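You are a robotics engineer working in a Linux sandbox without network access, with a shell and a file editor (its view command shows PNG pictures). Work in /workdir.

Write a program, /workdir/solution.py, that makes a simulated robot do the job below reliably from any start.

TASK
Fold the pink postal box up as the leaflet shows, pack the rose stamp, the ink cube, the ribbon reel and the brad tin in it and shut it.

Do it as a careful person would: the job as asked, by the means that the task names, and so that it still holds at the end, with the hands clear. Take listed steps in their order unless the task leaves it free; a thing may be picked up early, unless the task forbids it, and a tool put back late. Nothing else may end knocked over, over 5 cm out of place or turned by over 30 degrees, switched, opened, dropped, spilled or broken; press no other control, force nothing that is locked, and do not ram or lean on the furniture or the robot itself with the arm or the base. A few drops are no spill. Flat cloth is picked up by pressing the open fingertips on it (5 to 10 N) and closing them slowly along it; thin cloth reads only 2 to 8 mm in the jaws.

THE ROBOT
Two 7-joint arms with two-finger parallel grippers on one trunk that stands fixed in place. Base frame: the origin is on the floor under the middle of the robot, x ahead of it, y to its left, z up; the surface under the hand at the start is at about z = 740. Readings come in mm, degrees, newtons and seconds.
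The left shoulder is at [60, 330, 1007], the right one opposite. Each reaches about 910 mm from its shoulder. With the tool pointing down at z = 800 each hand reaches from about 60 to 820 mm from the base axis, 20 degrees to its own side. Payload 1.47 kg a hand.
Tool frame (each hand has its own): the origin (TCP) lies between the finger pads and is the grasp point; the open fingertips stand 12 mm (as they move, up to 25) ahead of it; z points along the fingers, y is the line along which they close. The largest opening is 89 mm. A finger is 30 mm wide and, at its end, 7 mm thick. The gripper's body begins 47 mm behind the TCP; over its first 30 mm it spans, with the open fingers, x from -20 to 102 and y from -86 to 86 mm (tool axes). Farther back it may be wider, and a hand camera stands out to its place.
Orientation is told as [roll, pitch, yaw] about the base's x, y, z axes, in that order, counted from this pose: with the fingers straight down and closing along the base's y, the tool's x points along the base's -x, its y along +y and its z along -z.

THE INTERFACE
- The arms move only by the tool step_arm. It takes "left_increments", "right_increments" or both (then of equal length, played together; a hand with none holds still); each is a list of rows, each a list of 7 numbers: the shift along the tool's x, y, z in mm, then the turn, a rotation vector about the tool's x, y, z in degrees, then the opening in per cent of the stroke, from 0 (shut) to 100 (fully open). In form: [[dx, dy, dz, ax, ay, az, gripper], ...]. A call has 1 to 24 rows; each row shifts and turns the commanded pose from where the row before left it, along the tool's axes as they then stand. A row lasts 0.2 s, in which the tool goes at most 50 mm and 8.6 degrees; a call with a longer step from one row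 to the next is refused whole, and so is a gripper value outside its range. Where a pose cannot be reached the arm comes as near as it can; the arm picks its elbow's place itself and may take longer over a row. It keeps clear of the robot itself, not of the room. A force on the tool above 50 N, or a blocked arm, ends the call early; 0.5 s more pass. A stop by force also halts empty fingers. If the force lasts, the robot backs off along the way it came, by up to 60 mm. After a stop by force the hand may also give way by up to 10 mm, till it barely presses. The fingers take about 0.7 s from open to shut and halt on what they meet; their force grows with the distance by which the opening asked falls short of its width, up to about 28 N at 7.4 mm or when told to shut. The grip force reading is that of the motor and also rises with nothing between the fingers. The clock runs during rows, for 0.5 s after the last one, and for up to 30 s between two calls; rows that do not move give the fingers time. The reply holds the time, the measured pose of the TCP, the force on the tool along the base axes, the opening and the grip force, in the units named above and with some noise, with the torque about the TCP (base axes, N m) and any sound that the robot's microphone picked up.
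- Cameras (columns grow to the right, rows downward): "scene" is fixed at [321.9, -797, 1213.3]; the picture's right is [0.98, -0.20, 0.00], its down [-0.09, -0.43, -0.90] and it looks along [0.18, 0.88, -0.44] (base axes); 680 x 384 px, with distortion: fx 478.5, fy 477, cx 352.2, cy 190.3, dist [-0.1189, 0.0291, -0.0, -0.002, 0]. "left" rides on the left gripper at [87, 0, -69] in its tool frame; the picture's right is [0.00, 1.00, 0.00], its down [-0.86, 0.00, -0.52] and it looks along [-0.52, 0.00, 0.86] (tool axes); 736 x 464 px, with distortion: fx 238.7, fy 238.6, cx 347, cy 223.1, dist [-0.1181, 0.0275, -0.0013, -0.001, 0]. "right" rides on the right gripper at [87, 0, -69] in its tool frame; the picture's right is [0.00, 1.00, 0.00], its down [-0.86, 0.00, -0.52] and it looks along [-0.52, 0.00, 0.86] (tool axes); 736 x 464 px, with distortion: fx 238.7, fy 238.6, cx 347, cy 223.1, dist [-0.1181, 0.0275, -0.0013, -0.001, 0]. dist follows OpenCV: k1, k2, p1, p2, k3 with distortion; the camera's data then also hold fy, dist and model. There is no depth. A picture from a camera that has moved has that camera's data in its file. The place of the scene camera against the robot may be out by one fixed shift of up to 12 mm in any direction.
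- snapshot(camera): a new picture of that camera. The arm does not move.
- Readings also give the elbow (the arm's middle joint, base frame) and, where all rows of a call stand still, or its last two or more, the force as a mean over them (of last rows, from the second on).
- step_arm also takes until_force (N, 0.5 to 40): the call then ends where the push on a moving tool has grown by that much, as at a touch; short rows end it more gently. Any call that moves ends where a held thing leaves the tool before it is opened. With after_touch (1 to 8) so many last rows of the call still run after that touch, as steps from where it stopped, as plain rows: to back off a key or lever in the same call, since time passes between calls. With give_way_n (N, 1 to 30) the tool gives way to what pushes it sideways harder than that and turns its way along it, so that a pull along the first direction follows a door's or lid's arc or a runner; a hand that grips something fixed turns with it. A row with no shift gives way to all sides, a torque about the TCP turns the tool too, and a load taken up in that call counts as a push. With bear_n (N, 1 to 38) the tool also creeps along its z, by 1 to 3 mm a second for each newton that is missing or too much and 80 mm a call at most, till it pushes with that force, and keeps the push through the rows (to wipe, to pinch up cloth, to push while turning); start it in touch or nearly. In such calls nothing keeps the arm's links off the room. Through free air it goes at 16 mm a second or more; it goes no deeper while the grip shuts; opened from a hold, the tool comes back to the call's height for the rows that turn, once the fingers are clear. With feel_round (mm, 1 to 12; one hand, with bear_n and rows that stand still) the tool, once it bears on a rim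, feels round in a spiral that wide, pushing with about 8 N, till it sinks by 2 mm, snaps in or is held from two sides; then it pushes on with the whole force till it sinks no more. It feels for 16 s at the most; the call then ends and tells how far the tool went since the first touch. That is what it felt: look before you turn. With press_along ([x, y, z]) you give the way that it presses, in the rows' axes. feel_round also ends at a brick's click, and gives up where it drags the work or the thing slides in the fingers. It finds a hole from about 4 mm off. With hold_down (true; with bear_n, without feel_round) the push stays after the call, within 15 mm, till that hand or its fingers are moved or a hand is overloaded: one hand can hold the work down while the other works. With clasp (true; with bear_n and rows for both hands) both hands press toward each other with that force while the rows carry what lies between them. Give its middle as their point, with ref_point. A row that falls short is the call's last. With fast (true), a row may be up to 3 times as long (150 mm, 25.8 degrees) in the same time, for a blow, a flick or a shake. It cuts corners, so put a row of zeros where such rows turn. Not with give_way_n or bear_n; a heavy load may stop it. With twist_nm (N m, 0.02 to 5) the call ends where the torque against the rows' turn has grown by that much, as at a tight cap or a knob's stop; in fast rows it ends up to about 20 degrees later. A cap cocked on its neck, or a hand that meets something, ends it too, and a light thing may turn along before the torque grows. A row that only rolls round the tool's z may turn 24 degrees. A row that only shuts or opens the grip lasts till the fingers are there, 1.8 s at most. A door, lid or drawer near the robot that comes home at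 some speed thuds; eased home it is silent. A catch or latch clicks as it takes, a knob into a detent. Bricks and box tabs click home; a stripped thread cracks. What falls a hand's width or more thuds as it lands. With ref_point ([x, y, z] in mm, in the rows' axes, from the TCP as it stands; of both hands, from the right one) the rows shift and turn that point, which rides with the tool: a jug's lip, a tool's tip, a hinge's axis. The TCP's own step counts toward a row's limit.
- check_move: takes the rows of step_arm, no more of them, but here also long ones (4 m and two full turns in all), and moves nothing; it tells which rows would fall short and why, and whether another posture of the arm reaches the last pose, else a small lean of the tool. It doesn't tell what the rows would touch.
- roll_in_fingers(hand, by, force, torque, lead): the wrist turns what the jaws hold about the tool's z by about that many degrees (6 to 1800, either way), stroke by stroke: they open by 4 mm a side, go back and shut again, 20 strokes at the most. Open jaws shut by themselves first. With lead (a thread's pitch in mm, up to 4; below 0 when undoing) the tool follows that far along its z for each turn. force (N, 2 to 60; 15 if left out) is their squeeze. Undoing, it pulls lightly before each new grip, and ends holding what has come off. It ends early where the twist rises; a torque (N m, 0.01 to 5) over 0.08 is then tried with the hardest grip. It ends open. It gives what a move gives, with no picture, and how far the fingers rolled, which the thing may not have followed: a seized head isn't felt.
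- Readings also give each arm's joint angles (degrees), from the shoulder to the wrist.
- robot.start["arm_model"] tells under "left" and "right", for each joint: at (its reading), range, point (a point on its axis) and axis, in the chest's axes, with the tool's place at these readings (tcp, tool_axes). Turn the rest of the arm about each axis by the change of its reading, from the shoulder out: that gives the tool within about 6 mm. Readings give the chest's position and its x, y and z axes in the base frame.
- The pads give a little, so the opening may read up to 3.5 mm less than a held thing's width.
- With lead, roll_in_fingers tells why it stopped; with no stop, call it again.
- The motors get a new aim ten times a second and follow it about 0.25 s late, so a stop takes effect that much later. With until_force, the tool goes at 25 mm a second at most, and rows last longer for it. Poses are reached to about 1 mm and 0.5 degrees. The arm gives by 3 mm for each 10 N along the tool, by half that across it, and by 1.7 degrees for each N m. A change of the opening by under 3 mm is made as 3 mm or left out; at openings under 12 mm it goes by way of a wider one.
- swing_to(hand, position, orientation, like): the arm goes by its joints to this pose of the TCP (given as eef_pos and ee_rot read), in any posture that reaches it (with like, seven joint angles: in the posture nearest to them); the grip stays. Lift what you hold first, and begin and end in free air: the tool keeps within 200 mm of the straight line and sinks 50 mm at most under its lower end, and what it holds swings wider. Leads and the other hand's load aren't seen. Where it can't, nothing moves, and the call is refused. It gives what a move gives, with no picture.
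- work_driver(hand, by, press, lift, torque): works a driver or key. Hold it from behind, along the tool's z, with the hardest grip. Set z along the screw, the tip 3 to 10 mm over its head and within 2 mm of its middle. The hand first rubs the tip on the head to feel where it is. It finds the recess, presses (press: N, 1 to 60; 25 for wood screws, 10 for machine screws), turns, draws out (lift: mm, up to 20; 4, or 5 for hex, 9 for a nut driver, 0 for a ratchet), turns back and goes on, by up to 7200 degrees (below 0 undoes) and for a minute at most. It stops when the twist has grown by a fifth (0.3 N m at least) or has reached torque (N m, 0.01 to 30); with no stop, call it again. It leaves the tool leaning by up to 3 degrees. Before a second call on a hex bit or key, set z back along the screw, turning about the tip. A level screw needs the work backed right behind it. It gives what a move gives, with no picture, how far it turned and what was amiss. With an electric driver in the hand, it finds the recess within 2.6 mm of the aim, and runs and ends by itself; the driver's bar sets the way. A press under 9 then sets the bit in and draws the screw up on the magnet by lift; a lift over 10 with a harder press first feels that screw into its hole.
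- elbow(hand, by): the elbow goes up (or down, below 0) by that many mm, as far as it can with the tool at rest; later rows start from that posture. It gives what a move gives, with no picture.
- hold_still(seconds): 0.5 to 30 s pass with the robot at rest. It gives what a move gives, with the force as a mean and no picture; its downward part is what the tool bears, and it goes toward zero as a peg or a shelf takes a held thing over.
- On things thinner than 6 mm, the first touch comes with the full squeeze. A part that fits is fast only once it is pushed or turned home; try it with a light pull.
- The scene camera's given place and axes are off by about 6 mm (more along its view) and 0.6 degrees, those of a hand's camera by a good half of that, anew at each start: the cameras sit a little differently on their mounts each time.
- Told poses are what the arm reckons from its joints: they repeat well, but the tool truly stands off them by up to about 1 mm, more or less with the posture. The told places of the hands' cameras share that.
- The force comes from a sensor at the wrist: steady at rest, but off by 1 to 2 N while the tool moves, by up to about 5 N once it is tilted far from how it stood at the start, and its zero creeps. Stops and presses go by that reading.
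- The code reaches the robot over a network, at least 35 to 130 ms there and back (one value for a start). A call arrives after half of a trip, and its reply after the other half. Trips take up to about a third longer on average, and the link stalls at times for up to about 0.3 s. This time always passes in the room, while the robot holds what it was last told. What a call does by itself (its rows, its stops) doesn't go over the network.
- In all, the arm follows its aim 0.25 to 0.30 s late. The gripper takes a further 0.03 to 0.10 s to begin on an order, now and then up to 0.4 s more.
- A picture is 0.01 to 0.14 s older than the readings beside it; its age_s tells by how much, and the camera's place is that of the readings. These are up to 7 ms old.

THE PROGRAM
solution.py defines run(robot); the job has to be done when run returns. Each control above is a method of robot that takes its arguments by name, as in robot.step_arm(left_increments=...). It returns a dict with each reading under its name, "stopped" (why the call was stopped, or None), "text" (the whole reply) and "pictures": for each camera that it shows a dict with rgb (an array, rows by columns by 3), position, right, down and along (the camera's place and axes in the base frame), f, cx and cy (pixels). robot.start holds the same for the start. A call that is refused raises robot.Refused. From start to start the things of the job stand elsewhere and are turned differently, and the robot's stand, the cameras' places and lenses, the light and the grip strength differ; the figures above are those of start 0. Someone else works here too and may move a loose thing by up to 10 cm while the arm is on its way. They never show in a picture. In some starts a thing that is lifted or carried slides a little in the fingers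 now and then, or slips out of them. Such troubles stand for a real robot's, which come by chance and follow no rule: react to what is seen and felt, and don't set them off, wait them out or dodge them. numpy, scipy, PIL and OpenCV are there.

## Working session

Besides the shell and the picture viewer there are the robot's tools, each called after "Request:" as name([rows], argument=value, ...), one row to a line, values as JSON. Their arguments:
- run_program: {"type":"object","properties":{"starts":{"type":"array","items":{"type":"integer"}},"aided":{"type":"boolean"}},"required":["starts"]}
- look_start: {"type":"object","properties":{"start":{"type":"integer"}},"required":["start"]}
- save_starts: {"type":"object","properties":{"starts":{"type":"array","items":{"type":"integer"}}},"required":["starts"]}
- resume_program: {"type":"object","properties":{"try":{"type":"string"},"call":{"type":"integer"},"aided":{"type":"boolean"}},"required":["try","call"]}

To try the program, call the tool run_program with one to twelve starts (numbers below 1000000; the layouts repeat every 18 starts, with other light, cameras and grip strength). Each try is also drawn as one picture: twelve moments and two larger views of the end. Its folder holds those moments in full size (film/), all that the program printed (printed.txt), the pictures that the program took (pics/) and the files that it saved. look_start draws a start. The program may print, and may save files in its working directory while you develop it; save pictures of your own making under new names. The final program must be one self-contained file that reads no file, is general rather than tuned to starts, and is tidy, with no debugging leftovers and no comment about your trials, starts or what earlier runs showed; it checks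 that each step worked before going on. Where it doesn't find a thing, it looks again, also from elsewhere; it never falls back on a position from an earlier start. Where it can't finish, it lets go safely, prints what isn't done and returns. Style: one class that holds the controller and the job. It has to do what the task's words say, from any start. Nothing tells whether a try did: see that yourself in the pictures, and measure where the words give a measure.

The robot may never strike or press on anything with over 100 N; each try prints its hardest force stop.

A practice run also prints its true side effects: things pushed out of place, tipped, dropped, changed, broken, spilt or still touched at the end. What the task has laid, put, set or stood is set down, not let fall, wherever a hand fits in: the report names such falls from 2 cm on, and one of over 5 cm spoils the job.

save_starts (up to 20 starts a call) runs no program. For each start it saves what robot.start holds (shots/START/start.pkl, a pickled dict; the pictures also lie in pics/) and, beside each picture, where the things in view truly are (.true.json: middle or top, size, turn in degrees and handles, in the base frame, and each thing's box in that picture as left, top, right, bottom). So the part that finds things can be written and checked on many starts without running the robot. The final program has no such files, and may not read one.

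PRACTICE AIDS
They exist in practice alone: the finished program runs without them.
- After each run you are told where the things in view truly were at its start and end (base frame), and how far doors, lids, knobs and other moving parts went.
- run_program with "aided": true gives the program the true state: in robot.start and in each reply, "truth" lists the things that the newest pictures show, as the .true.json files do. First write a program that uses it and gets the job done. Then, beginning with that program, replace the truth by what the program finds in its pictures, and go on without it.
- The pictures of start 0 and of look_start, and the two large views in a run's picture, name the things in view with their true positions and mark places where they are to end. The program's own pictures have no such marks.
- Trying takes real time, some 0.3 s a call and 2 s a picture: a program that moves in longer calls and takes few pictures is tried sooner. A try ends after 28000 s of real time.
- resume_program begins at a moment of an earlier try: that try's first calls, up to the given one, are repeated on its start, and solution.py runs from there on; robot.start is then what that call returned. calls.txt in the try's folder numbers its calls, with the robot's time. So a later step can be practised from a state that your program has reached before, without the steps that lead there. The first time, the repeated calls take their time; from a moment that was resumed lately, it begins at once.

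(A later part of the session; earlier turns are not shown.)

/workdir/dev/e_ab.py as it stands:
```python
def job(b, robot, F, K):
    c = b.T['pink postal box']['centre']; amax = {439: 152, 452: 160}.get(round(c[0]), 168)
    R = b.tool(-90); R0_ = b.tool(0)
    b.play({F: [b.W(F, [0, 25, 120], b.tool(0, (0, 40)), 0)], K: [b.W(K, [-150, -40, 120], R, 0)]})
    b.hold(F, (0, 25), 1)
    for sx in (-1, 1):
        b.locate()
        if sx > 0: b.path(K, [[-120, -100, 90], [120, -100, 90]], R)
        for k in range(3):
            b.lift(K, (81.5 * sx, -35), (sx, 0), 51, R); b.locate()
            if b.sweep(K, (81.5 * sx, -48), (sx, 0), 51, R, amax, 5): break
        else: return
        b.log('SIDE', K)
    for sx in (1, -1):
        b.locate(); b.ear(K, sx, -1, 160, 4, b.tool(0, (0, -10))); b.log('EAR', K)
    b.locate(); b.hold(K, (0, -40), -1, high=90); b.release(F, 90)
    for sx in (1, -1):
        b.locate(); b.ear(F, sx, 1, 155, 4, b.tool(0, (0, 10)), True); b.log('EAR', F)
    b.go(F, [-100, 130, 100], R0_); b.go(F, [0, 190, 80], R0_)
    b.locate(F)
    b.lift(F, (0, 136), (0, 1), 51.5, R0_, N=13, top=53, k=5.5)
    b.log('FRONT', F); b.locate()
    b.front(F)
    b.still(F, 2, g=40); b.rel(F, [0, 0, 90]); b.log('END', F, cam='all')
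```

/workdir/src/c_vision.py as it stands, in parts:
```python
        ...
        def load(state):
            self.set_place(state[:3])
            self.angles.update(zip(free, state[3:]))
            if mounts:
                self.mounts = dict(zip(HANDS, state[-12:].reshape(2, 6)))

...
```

```bash
cd /workdir; grep -n "def lift" -A48 runs/029_start17/solution.py | cut -c1-220; grep -n "def lift" -A60 dev/e_ab.py dev/base.py | cut -c1-220 | head -90
```

```text
143:    def lift(s, h, hinge, out, r, R, N=13, top=30, high=80, k=11):
144-        at, out, ref = s.panel(h, hinge, out, R); o = s.other(h); Z = V(0, 0, 1)
145-        where = lambda: ((s.tip(h, ref) - V(*hinge, 0)) @ out, s.tip(h, ref)[2])
146-        s.play({h: [at(r + 7, high), at(r + 7, 8), at(r + 7, 3.5), at(r + 7, 3.5)]}); f0 = s.force(h)
147-        for z in (-.5, -2, -3.5):
148-            s.play({h: [at(r + 7, z)] * 2}, step=3)
149-            if (s.force(h) - f0)[2] > 1: break
150-        z = where()[1]
151-        for t in (r - 1, r - 3.5, r - 6):
152-            s.play({h: [s.loaded(h, at(t + 3, z), Z * 3), s.loaded(h, at(t, z), out * 2 + Z * 3), s.loaded(h, at(t, z), out * 5 + Z * 3)]})
153-            if (s.force(h) - f0) @ out > 3.5: break
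154-        t = where()[0]; print(f' edge z{z:.1f} t{t:.1f} z{where()[1]:.1f}', s.force(h) - f0)
155-        def arc(a):
156-            c, n = cs(a); T = min(200, k * a) / r
157-            return s.loaded(h, at(t - r + (r - .7) * c, z + r * n), (out * c + Z * n) * N + (out * n - Z * c) * T)
158-        s.play({h: [s.loaded(h, at(t, z), out * N * .7 + Z * 3), s.loaded(h, at(t - .7, z), out * N + Z * 3)] + [arc(a) for a in np.linspace(0, top, int(top / 7.5) + 1)[1:]], o: [s.bearing(o, -out * N * x + Z * 34) f
159-        s.play({h: [at(t + 7, r * cs(top)[1] - 4), at(t + 7, 7)], o: [s.bearing(o, Z * 34)]})
160-    def sweep(s, h, hinge, out, r, R, amax, hold, deep=9, back=55, r2=None):
161-        at, out, ref = s.panel(h, hinge, out, R); r2 = r2 or r - 13
162-        def P(a, lead):
163-            c, n = cs(a)
164-            if a <= 90: return at(r * c + 1.5 * n - lead, max(2.5, 1.5 + r * n - np.interp(a, [0, 40, 90], [6, 7, deep])))
165-            q = np.interp(a, [90, 110], [r - deep, r2])
166-            return at(q * c + (1.5 - lead) * n, 1.5 + q * n - (1.5 - lead) * c)
167-        lead = lambda a: np.interp(a, [6, 30, 60], [4, 6, 2])
168-        s.play({h: [at(r + 5, 3)] + [P(a, lead(a)) for a in [10, 20, 30, 40, 50]]}); s.log(' half', h, ref)
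169-        if s.force(h) @ out < 1.5: return False
170-        s.play({h: [P(a, lead(a)) for a in [62, 75, 90, *np.linspace(90, amax, int((amax - 90) / 12) + 2)[1:]]]})
171-        s.wait(hold); s.log(' held', h, ref)
172-        s.play({h: [P(a, 0) for a in [*np.linspace(amax, 105, 4)[1:], 98, 92, 86, 80, 70]] + [at(r * cs(70)[0] + 6, 75)]})
173-        return True
174-    def ear(s, h, sx, sy, emax, hold, R, repush=False):
175-        H = V(85 * sx, 78.3 * sy)
176-        def P(e, z=19):
177-            c, n = cs(e); d = V(-sx * n, sy * c); nn = V(sx * c, sy * n)
178-            return [*(H + d * 36 + nn * (1.5 + 15 * abs(c) + 12 * abs(n))), z]
179-        s.path(h, [P(-35, 80), P(-35, 27)] + [P(e, np.interp(e, [0, 60], [27, 19])) for e in np.linspace(0, emax, 11)], R, 0)
180-        s.wait(hold); s.log(' held', h)
181-        ps = [P(e) for e in np.linspace(emax, 65, 5)[1:]]
182-        if repush: ps += [[sx * 120, sy * 118, 32], [sx * 122, sy * 60, 38]] + [[sx * x, sy * 60, 38] for x in (106, 99, 95, 95, 99, 103, 112)]
183-        s.path(h, ps + [[*ps[-1][:2], 80]], R, 0)
184-    def front(s, h):
185-        R = s.tool(0); at, out, ref = s.panel(h, (0, 81.5), (0, 1), R)
186-        s.play({h: [at(y - 81.5, z) for y, z in [(191, 5), (182, 11), (177, 18), (172, 25), (165, 33), (152, 43), (135, 54), (115, 64), (98, 76), (84, 88)]]}); s.log(' up', h, ref)
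187-        def grip(y_in, z, gap):
188-            return s.W(h, [0, y_in + gap / 2, z], R, gap / .887)
189-        def skin(phi, q):
190-            c, n = cs(phi)
191-            return 80 - q * n + 1.5 * c, 59 + q * c + 1.5 * n
dev/base.py:147:    def lift(s, h, hinge, out, r, R, N=13, top=34, high=80, M=190):
dev/base.py-148-        at, out, ref = s.panel(h, hinge, out, R); o = s.other(h); Z = V(0, 0, 1)
dev/base.py-149-        where = lambda: ((s.tip(h, ref) - V(*hinge, 0)) @ out, s.tip(h, ref)[2])
dev/base.py-150-        s.play({h: [at(r + 5, high), at(r + 5, 8), at(r + 5, 3.5), at(r + 5, 3.5)]}); f0 = s.force(h)
dev/base.py-151-        bias = where()[1] - 3.5
dev/base.py-152-        for z in (.3, -.9, -2.1, -3.3):
dev/base.py-153-            s.play({h: [at(r + 5, z - bias)] * 2}, step=3)
dev/base.py-154-            if (s.force(h) - f0)[2] > 1.5: break
dev/base.py-155-        ft = (s.force(h) - f0)[2]; z = where()[1] + .35 + .03 * ft
dev/base.py-156-        s.play({h: [at(r + 5, z - bias), at(r + 3, z - bias)]})
dev/base.py-157-        for t in (r, r - 2, r - 4, r - 6):
dev/base.py-158-            bias += .7 * (where()[1] - z)
dev/base.py-159-            s.play({h: [at(t + 1, z - bias), at(t - 1, z - bias)]})
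dev/base.py-160-            if (s.force(h) - f0) @ out > 1.5: break
dev/base.py-161-        t = t0 = where()[0]; z1 = where()[1]; z -= bias
dev/base.py-162-        def low(w, f):
dev/base.py-163-            d = -s.give(h, f); d[2] *= .6 if d[2] > 0 else .9
dev/base.py-164-            return (w[0] + d, *w[1:])
dev/base.py-165-        s.play({h: [low(at(t - x, z), out * N * x) for x in (.6, 1)], o: [s.bearing(o, -out * N * x + Z * 30) for x in (.3, .45)]})
dev/base.py-166-        f = s.force(h) - f0; t, zz = where()
dev/base.py-167-        t -= .25 * (N - f @ out)
dev/base.py-168-        def arc(a):
dev/base.py-169-            c, n = cs(a); T = M * min(1, a / 18) / r
dev/base.py-170-            return s.loaded(h, at(t - r + r * c, z + r * n), (out * c + Z * n) * N + (out * n - Z * c) * T)
dev/base.py-171-        s.play({h: [arc(a) for a in np.linspace(0, top, int(top / 6.5) + 1)[1:]]})
dev/base.py-172-        s.brief(f' lift z{z + bias:.1f} b{bias:.1f} ft{ft:.0f} t{t0:.1f} {t:.1f} dz{z1 - z - bias:.1f},{zz - z - bias:.1f} pre{f @ out:.1f},{f[2]:.1f}', h, out, ref, hinge)
dev/base.py-173-        s.play({h: [at(t + 9, r * cs(top)[1] - 4), at(t + 9, 7)], o: [s.bearing(o, Z * 30)]})
dev/base.py-174-        return t0 - r, z + .3
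dev/base.py-175-    def brief(s, tag, h, out, ref, hinge):
dev/base.py-176-        p = s.tip(h, ref) - V(*hinge, 0); f = s.force(h)
dev/base.py-177-        print(f"{tag} t{s.last['t']:.0f} p{p @ out:.1f},{p[2]:.1f} F{f @ out:.1f},{f[2]:.1f} | {s.angles()}")
dev/base.py-178-    def sweep(s, h, hinge, out, r, R, amax, hold, dt, z0, deep=9, r2=None):
dev/base.py-179-        at, out, ref = s.panel(h, hinge, out, R); r2 = r2 or r - 13
dev/base.py-180-        def P(a, push=True):
dev/base.py-181-            c, n = cs(a); f = out * np.interp(a, [10, 30, 50, 90], [9, 9, 5, 4]) * push
dev/base.py-182-            if a <= 90: return s.loaded(h, at(dt + r * c + 1.5 * n - np.interp(a, [30, 60], [2, 0]), max(z0, r * n - deep)), f)
dev/base.py-183-            q = np.interp(a, [90, 110], [r - deep, r2]); f = (out * n - V(0, 0, c)) * np.interp(a, [90, 160], [5, 9]) * push
dev/base.py-184-            return s.loaded(h, at(dt + q * c + 1.5 * n, 1.5 + q * n - 1.5 * c), f)
dev/base.py-185-        s.brief(' rest', h, out, ref, hinge)
dev/base.py-186-        s.play({h: [at(dt + r + 5, z0 + .5), at(dt + r, z0 + .5)] + [P(a) for a in [12, 19, 26, 34, 42, 52]]}); s.brief(' half', h, out, ref, hinge)
dev/base.py-187-        if s.force(h) @ out < 1.5:
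dev/base.py-188-            s.play({h: [at(r * .6, r + 10), at(r + 8, r + 10)]}); return False
dev/base.py-189-        s.play({h: [P(a) for a in [64, 77, 90, *np.linspace(90, amax, int((amax - 90) / 12) + 2)[1:]]]})
dev/base.py-190-        s.wait(hold); s.brief(' held', h, out, ref, hinge)
dev/base.py-191-        s.play({h: [P(a, False) for a in [*np.linspace(amax, 105, 4)[1:], 98, 92, 86, 80, 70]] + [at(r * cs(70)[0] + 6, 75)]})
dev/base.py-192-        return True
dev/base.py-193-    def fold(s, h, hinge, out, r, R, amax, hold, M=190, r2=None, N=13):
dev/base.py-194-        for k in range(3):
dev/base.py-195-            s.locate(); dt, z = s.lift(h, hinge, out, r, R, M=M, N=N); s.locate(); dt = 0
dev/base.py-196-            if s.sweep(h, hinge, out, r, R, amax, hold, dt, z, r2=r2): print('DONE', k, s.angles()); return
dev/base.py-197-        raise Stop
dev/base.py-198-    def ear(s, h, sx, sy, emax, hold, R, repush=False):
dev/base.py-199-        H = V(85 * sx, 78.3 * sy)
dev/base.py-200-        def P(e, z=19):
dev/base.py-201-            c, n = cs(e); d = V(-sx * n, sy * c); nn = V(sx * c, sy * n)
dev/base.py-202-            return [*(H + d * 36 + nn * (1.5 + 15 * abs(c) + 12 * abs(n))), z]
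dev/base.py-203-        s.path(h, [P(-35, 80), P(-35, 27)] + [P(e, np.interp(e, [0, 60], [27, 19])) for e in np.linspace(0, emax, 11)], R, 0)
dev/base.py-204-        s.wait(hold); s.log(' held', h)
dev/base.py-205-        ps = [P(e) for e in np.linspace(emax, 65, 5)[1:]]
dev/base.py-206-        if repush: ps += [[sx * 120, sy * 118, 32], [sx * 122, sy * 60, 38]] + [[sx * x, sy * 60, 38] for x in (106, 99, 95, 95, 99, 103, 112)]
dev/base.py-207-        s.path(h, ps + [[*ps[-1][:2], 80]], R, 0)
```

```bash
cd /workdir; sed -n '28,32p' runs/061_start2/calls.txt | cut -c1-250; cat dev/arm.py | head -40; python3 - <<'E'
import pickle,numpy as np
np.set_printoptions(suppress=True,precision=2,linewidth=200)
s=pickle.load(open('shots/17/start.pkl','rb'))
for h in('left','right'):
    m=s['arm_model'][h]
    for k in m: print(h,k,np.round(np.array(m[k],float),2).tolist())
E
grep -n "^2[5-9][0-9] \|SNAG\|BACKOFF" runs/061_start9/log.txt | sed -n '/^[0-9]*:27[5-9] /,/^[0-9]*:299 /p' | cut -c1-190 | head -30
```

```text
28 35.8 s step_arm
29 36.6 s step_arm
30 40.2 s step_arm
31 41.2 s step_arm
32 42.0 s step_arm
import numpy as np, pickle
from scipy.spatial.transform import Rotation as Rot
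M = pickle.load(open('/workdir/shots/0/start.pkl','rb'))['arm_model']
def fk(h, q):
    m = M[h]; R = np.eye(3); t = np.array([0, 0, 1007.0]); P = []; A = []
    for a, p, q0, qi in zip(m['axis'], m['point'], m['at'], q):
        a = R @ np.array(a); p = R @ np.array(p) + t
        D = Rot.from_rotvec(a * np.radians(qi - q0)).as_matrix()
        R = D @ R; t = D @ (t - p) + p; P.append(p); A.append(a)
    return R @ np.array(m['tcp']) + t, R @ np.array(m['tool_axes']).T, np.array(P), np.array(A)
left at [60.99, -23.09, -22.34, 119.32, -8.65, 82.33, -138.49]
left range [[-175.0, 175.0], [-116.0, 118.0], [-175.0, 175.0], [-3.0, 181.0], [-175.0, 175.0], [-95.0, 178.0], [-175.0, 175.0]]
left point [[60.0, 330.0, 0.0], [60.0, 330.0, 0.0], [4.3, 430.5, 269.5], [43.4, 401.1, 288.6], [313.2, 178.3, 318.5], [313.2, 178.3, 318.5], [370.1, 128.1, 221.5]]
left axis [[0.0, 0.0, -1.0], [0.87, 0.48, 0.0], [0.19, -0.34, -0.92], [0.64, 0.75, -0.15], [-0.74, 0.66, 0.13], [0.66, 0.75, 0.0], [0.0, -0.0, 1.0]]
left slides [0.0, 0.0, 0.0, 0.0, 0.0, 0.0, 0.0]
left tcp [370.0, 128.2, 71.7]
left tool_axes [[-1.0, -0.0, 0.0], [-0.0, 1.0, 0.0], [-0.0, 0.0, -1.0]]
right at [93.96, -42.97, -57.64, 115.6, -35.29, 90.83, -135.69]
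right range [[-175.0, 175.0], [-116.0, 118.0], [-175.0, 175.0], [-3.0, 181.0], [-175.0, 175.0], [-95.0, 178.0], [-175.0, 175.0]]
right point [[60.0, -330.0, 0.0], [60.0, -330.0, 0.0], [73.8, -529.3, 214.4], [116.6, -505.7, 233.5], [392.2, -298.8, 301.3], [392.2, -298.8, 301.3], [446.6, -246.0, 204.2]]
right axis [[0.0, 0.0, 1.0], [-1.0, -0.07, 0.0], [0.05, -0.68, 0.73], [-0.58, 0.58, 0.58], [0.72, 0.7, 0.01], [-0.7, 0.72, -0.0], [0.0, -0.0, -1.0]]
right slides [0.0, 0.0, 0.0, 0.0, 0.0, 0.0, 0.0]
right tcp [446.6, -246.4, 54.4]
right tool_axes [[-1.0, -0.0, -0.0], [-0.0, 1.0, -0.0], [0.0, -0.0, -1.0]]
315:275 t430 roll_front:1159<logged:1471 F[-30.3 74.7 76.1][1. 0.3 2.5]g49 K[-0.4 -41. 5.5][-0.2 -0.4 30.2]g0 | fw88 wt14 iw60 N86 Nbe90 Nfe89 F86 Fbe89 Ffe89 435.0 12.0 1.0 t0  
316:276 t431 roll_front:1161<logged:1471 F[-30.4 72.3 62.9][-0.8 -0.2 3.2]g52 K[-0.4 -40.9 5.5][-0. -0.1 29.9]g0 | fw89 wt17 iw76 N86 Nbe90 Nfe89 F86 Fbe89 Ffe89 435.0 12.0 1.0 t0  
317:277 t432 roll_front:1161<logged:1471 F[-30. 71.3 51.9][0.5 -0. 2.9]g44 K[-0.5 -40.9 5.5][0.1 0.2 29.4]g0 | fw88 wt17 iw95 N86 Nbe90 Nfe89 F86 Fbe89 Ffe89 435.0 12.0 1.0 t0  
318:278 t433 roll_front:1161<logged:1471 F[-29.6 70.8 41.1][-0.5 -0.4 3.3]g31 K[-0.5 -40.9 5.5][-0.1 0.2 29.5]g0 | fw88 wt16 iw118 N87 Nbe90 Nfe89 F87 Fbe89 Ffe89 435.0 12.0 1.0 t0  
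319:279 t434 roll_front:1161<logged:1471 F[-29.5 71.1 36.8][-1.8 -1. 9.9]g20 K[-0.4 -40.9 5.5][-0. -0.1 29.5]g0 | fw90 wt18 iw130 N87 Nbe90 Nfe90 F87 Fbe89 Ffe90 435.0 12.0 1.0 t0  
320:280 t435 roll_front:1164<logged:1471 F[-29.3 71.9 34.4][-4.3 0.7 15.6]g19 K[-0.4 -40.9 5.5][0.1 -0. 29.4]g0 | fw90 wt26 iw128 N87 Nbe90 Nfe90 F87 Fbe89 Ffe90 435.0 12.0 1.0 t0  
321:281 t437 withdraw:379<let_go:1001 F[-28.9 72.6 31.3][-1.2 -1.3 8. ]g17 K[-4.3 -108.2 67.2][0.2 -0. 0. ]g0 | fw90 wt34 iw126 N87 Nbe90 Nfe90 Fbe89 Ffe90 435.0 12.0 1.0 t0  
322:  SNAG the right hand fell short of its aim
323:  BACKOFF
324:282 t438 withdraw:379<back_off:1341 F[-28.8 72.9 30.8][-0.5 -1.3 6. ]g17 K[-5.1 -137.2 102.4][-0.4 0.2 -0.1]g0 | fw90 wt36 iw125 N88 Nbe90 Nfe90 Fbe89 Ffe90 435.0 12.0 1.0 t0  
325:283 t440 grip:295<back_off:1340 F[-28.9 72.6 32.3][1. -0.4 1.9]g36 K[-4.8 -137.2 102. ][-0.1 0.1 -0.2]g0 | fw88 wt25 iw116 N88 Nbe90 Nfe89 Fbe89 Ffe89 435.0 14.0 0.0 t0  
326:284 t442 withdraw:379<back_off:1341 F[-41.1 75. 72.2][0.2 0.3 -0.5]g36 K[-4.9 -137.1 102. ][-0.3 0.2 -0.2]g0 | fw83 wt22 iw104 bw3 lid3 N87 Nbe90 Nfe89 Fbe89 Ffe89 424.0 26.0 1.0 t8  
327:285 t447 travel:364<park:373 F[-53.4 374. 256.2][0.6 -0.2 -0.5]g13 K[-4.7 -137.2 102. ][-0.2 -0.2 -0.2]g0 | fw90 wt15 iw137 bw-7 N90 Nbe90 Nfe90 F90 Fbe88 Ffe90 440.0 438.0 162.0 t56  
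328:286 t448 travel:364<park:373 F[-54.2 386.8 264.3][0.2 -0.3 0. ]g12 K[-4.8 -137.2 102. ][-0.1 -0.2 -0.3]g0 | fw90 wt16 iw137 bw-11 N90 Nbe90 Nfe90 F90 Fbe88 Ffe90 434.0 458.0 169.0 t57  
329:287 t449 travel:365<park:373 F[-54.1 386.5 264.3][-0. -0.1 -0.3]g12 K[-4.8 -137.2 102. ][-0.1 -0.1 -0.2]g0 | fw90 wt16 iw137 bw-11 N90 Nbe90 Nfe90 F90 Fbe88 Ffe90 435.0 458.0 169.0 t57  
330:288 t454 travel:364<park:373 F[-54. 386.3 264.4][0.6 -0.3 -0.1]g12 K[-54.2 -390.6 252.7][-0. -0.2 -0.2]g0 | fw90 wt17 iw137 bw-11 N90 Nbe90 Nfe90 F90 Fbe88 Ffe90 434.0 458.0 170.0 t57  
331:289 t456 travel:364<park:373 F[-54. 386.4 264.4][0.1 -0.3 0.2]g12 K[-59.1 -413.9 266.6][0.4 -0.2 0.1]g0 | fw90 wt17 iw137 bw-11 N90 Nbe90 Nfe90 F90 Fbe88 Ffe90 434.0 458.0 170.0 t57  
332:290 t456 travel:365<park:373 F[-54. 386.4 264.4][0.1 -0.4 0.3]g12 K[-59.1 -413.8 266.5][0.3 -0.2 0. ]g0 | fw90 wt17 iw137 bw-11 N90 Nbe90 Nfe90 F90 Fbe88 Ffe90 434.0 458.0 170.0 t57  
333:291 t460 travel:364<view_from:723 F[36.4 176.2 267.3][-0.6 0.7 0.2]g11 K[31.8 -202.8 270.3][-0.3 0.1 -0.1]g0 | fw90 wt22 iw135 bw3 N90 Nbe90 Nfe90 F90 Fbe88 Ffe90 533.0 168.0 95.0 t41  
334:292 t461 travel:365<view_from:723 F[36.2 176.2 267.2][-0.2 0.5 0.1]g11 K[31.8 -203.3 270.2][-0.3 0.1 0. ]g0 | fw90 wt22 iw135 bw2 N90 Nbe90 Nfe90 F90 Fbe88 Ffe90 533.0 169.0 95.0 t41  
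335:295 t464 travel:364<view_from:723 F[154.4 135.2 267.8][0.2 -0.2 -0.3]g11 K[152.4 -165.5 269.4][0.1 0.1 -0.1]g0 | fw90 wt22 iw136 bw-2 N90 Nbe90 Nfe90 F90 Fbe88 Ffe90 626.0 212.0 -179.0 t
336:296 t465 travel:365<view_from:723 F[154.4 135.2 267.9][0.3 -0.5 -0.3]g11 K[152.3 -165.5 269.4][0.2 0.2 -0.2]g0 | fw90 wt22 iw136 bw-2 N90 Nbe90 Nfe90 F90 Fbe88 Ffe90 626.0 212.0 -179.0 t
349:299 t480 travel:364<park:373 F[37.4 60.9 267.7][-0.2 0. -0.5]g11 K[256.8 607.8 264.9][0. 0.2 0.1]g0 | fw90 wt22 iw136 bw-2 N90 Nbe90 Nfe90 F90 Fbe88 Ffe90 625.0 211.0 -179.0 t48  
```

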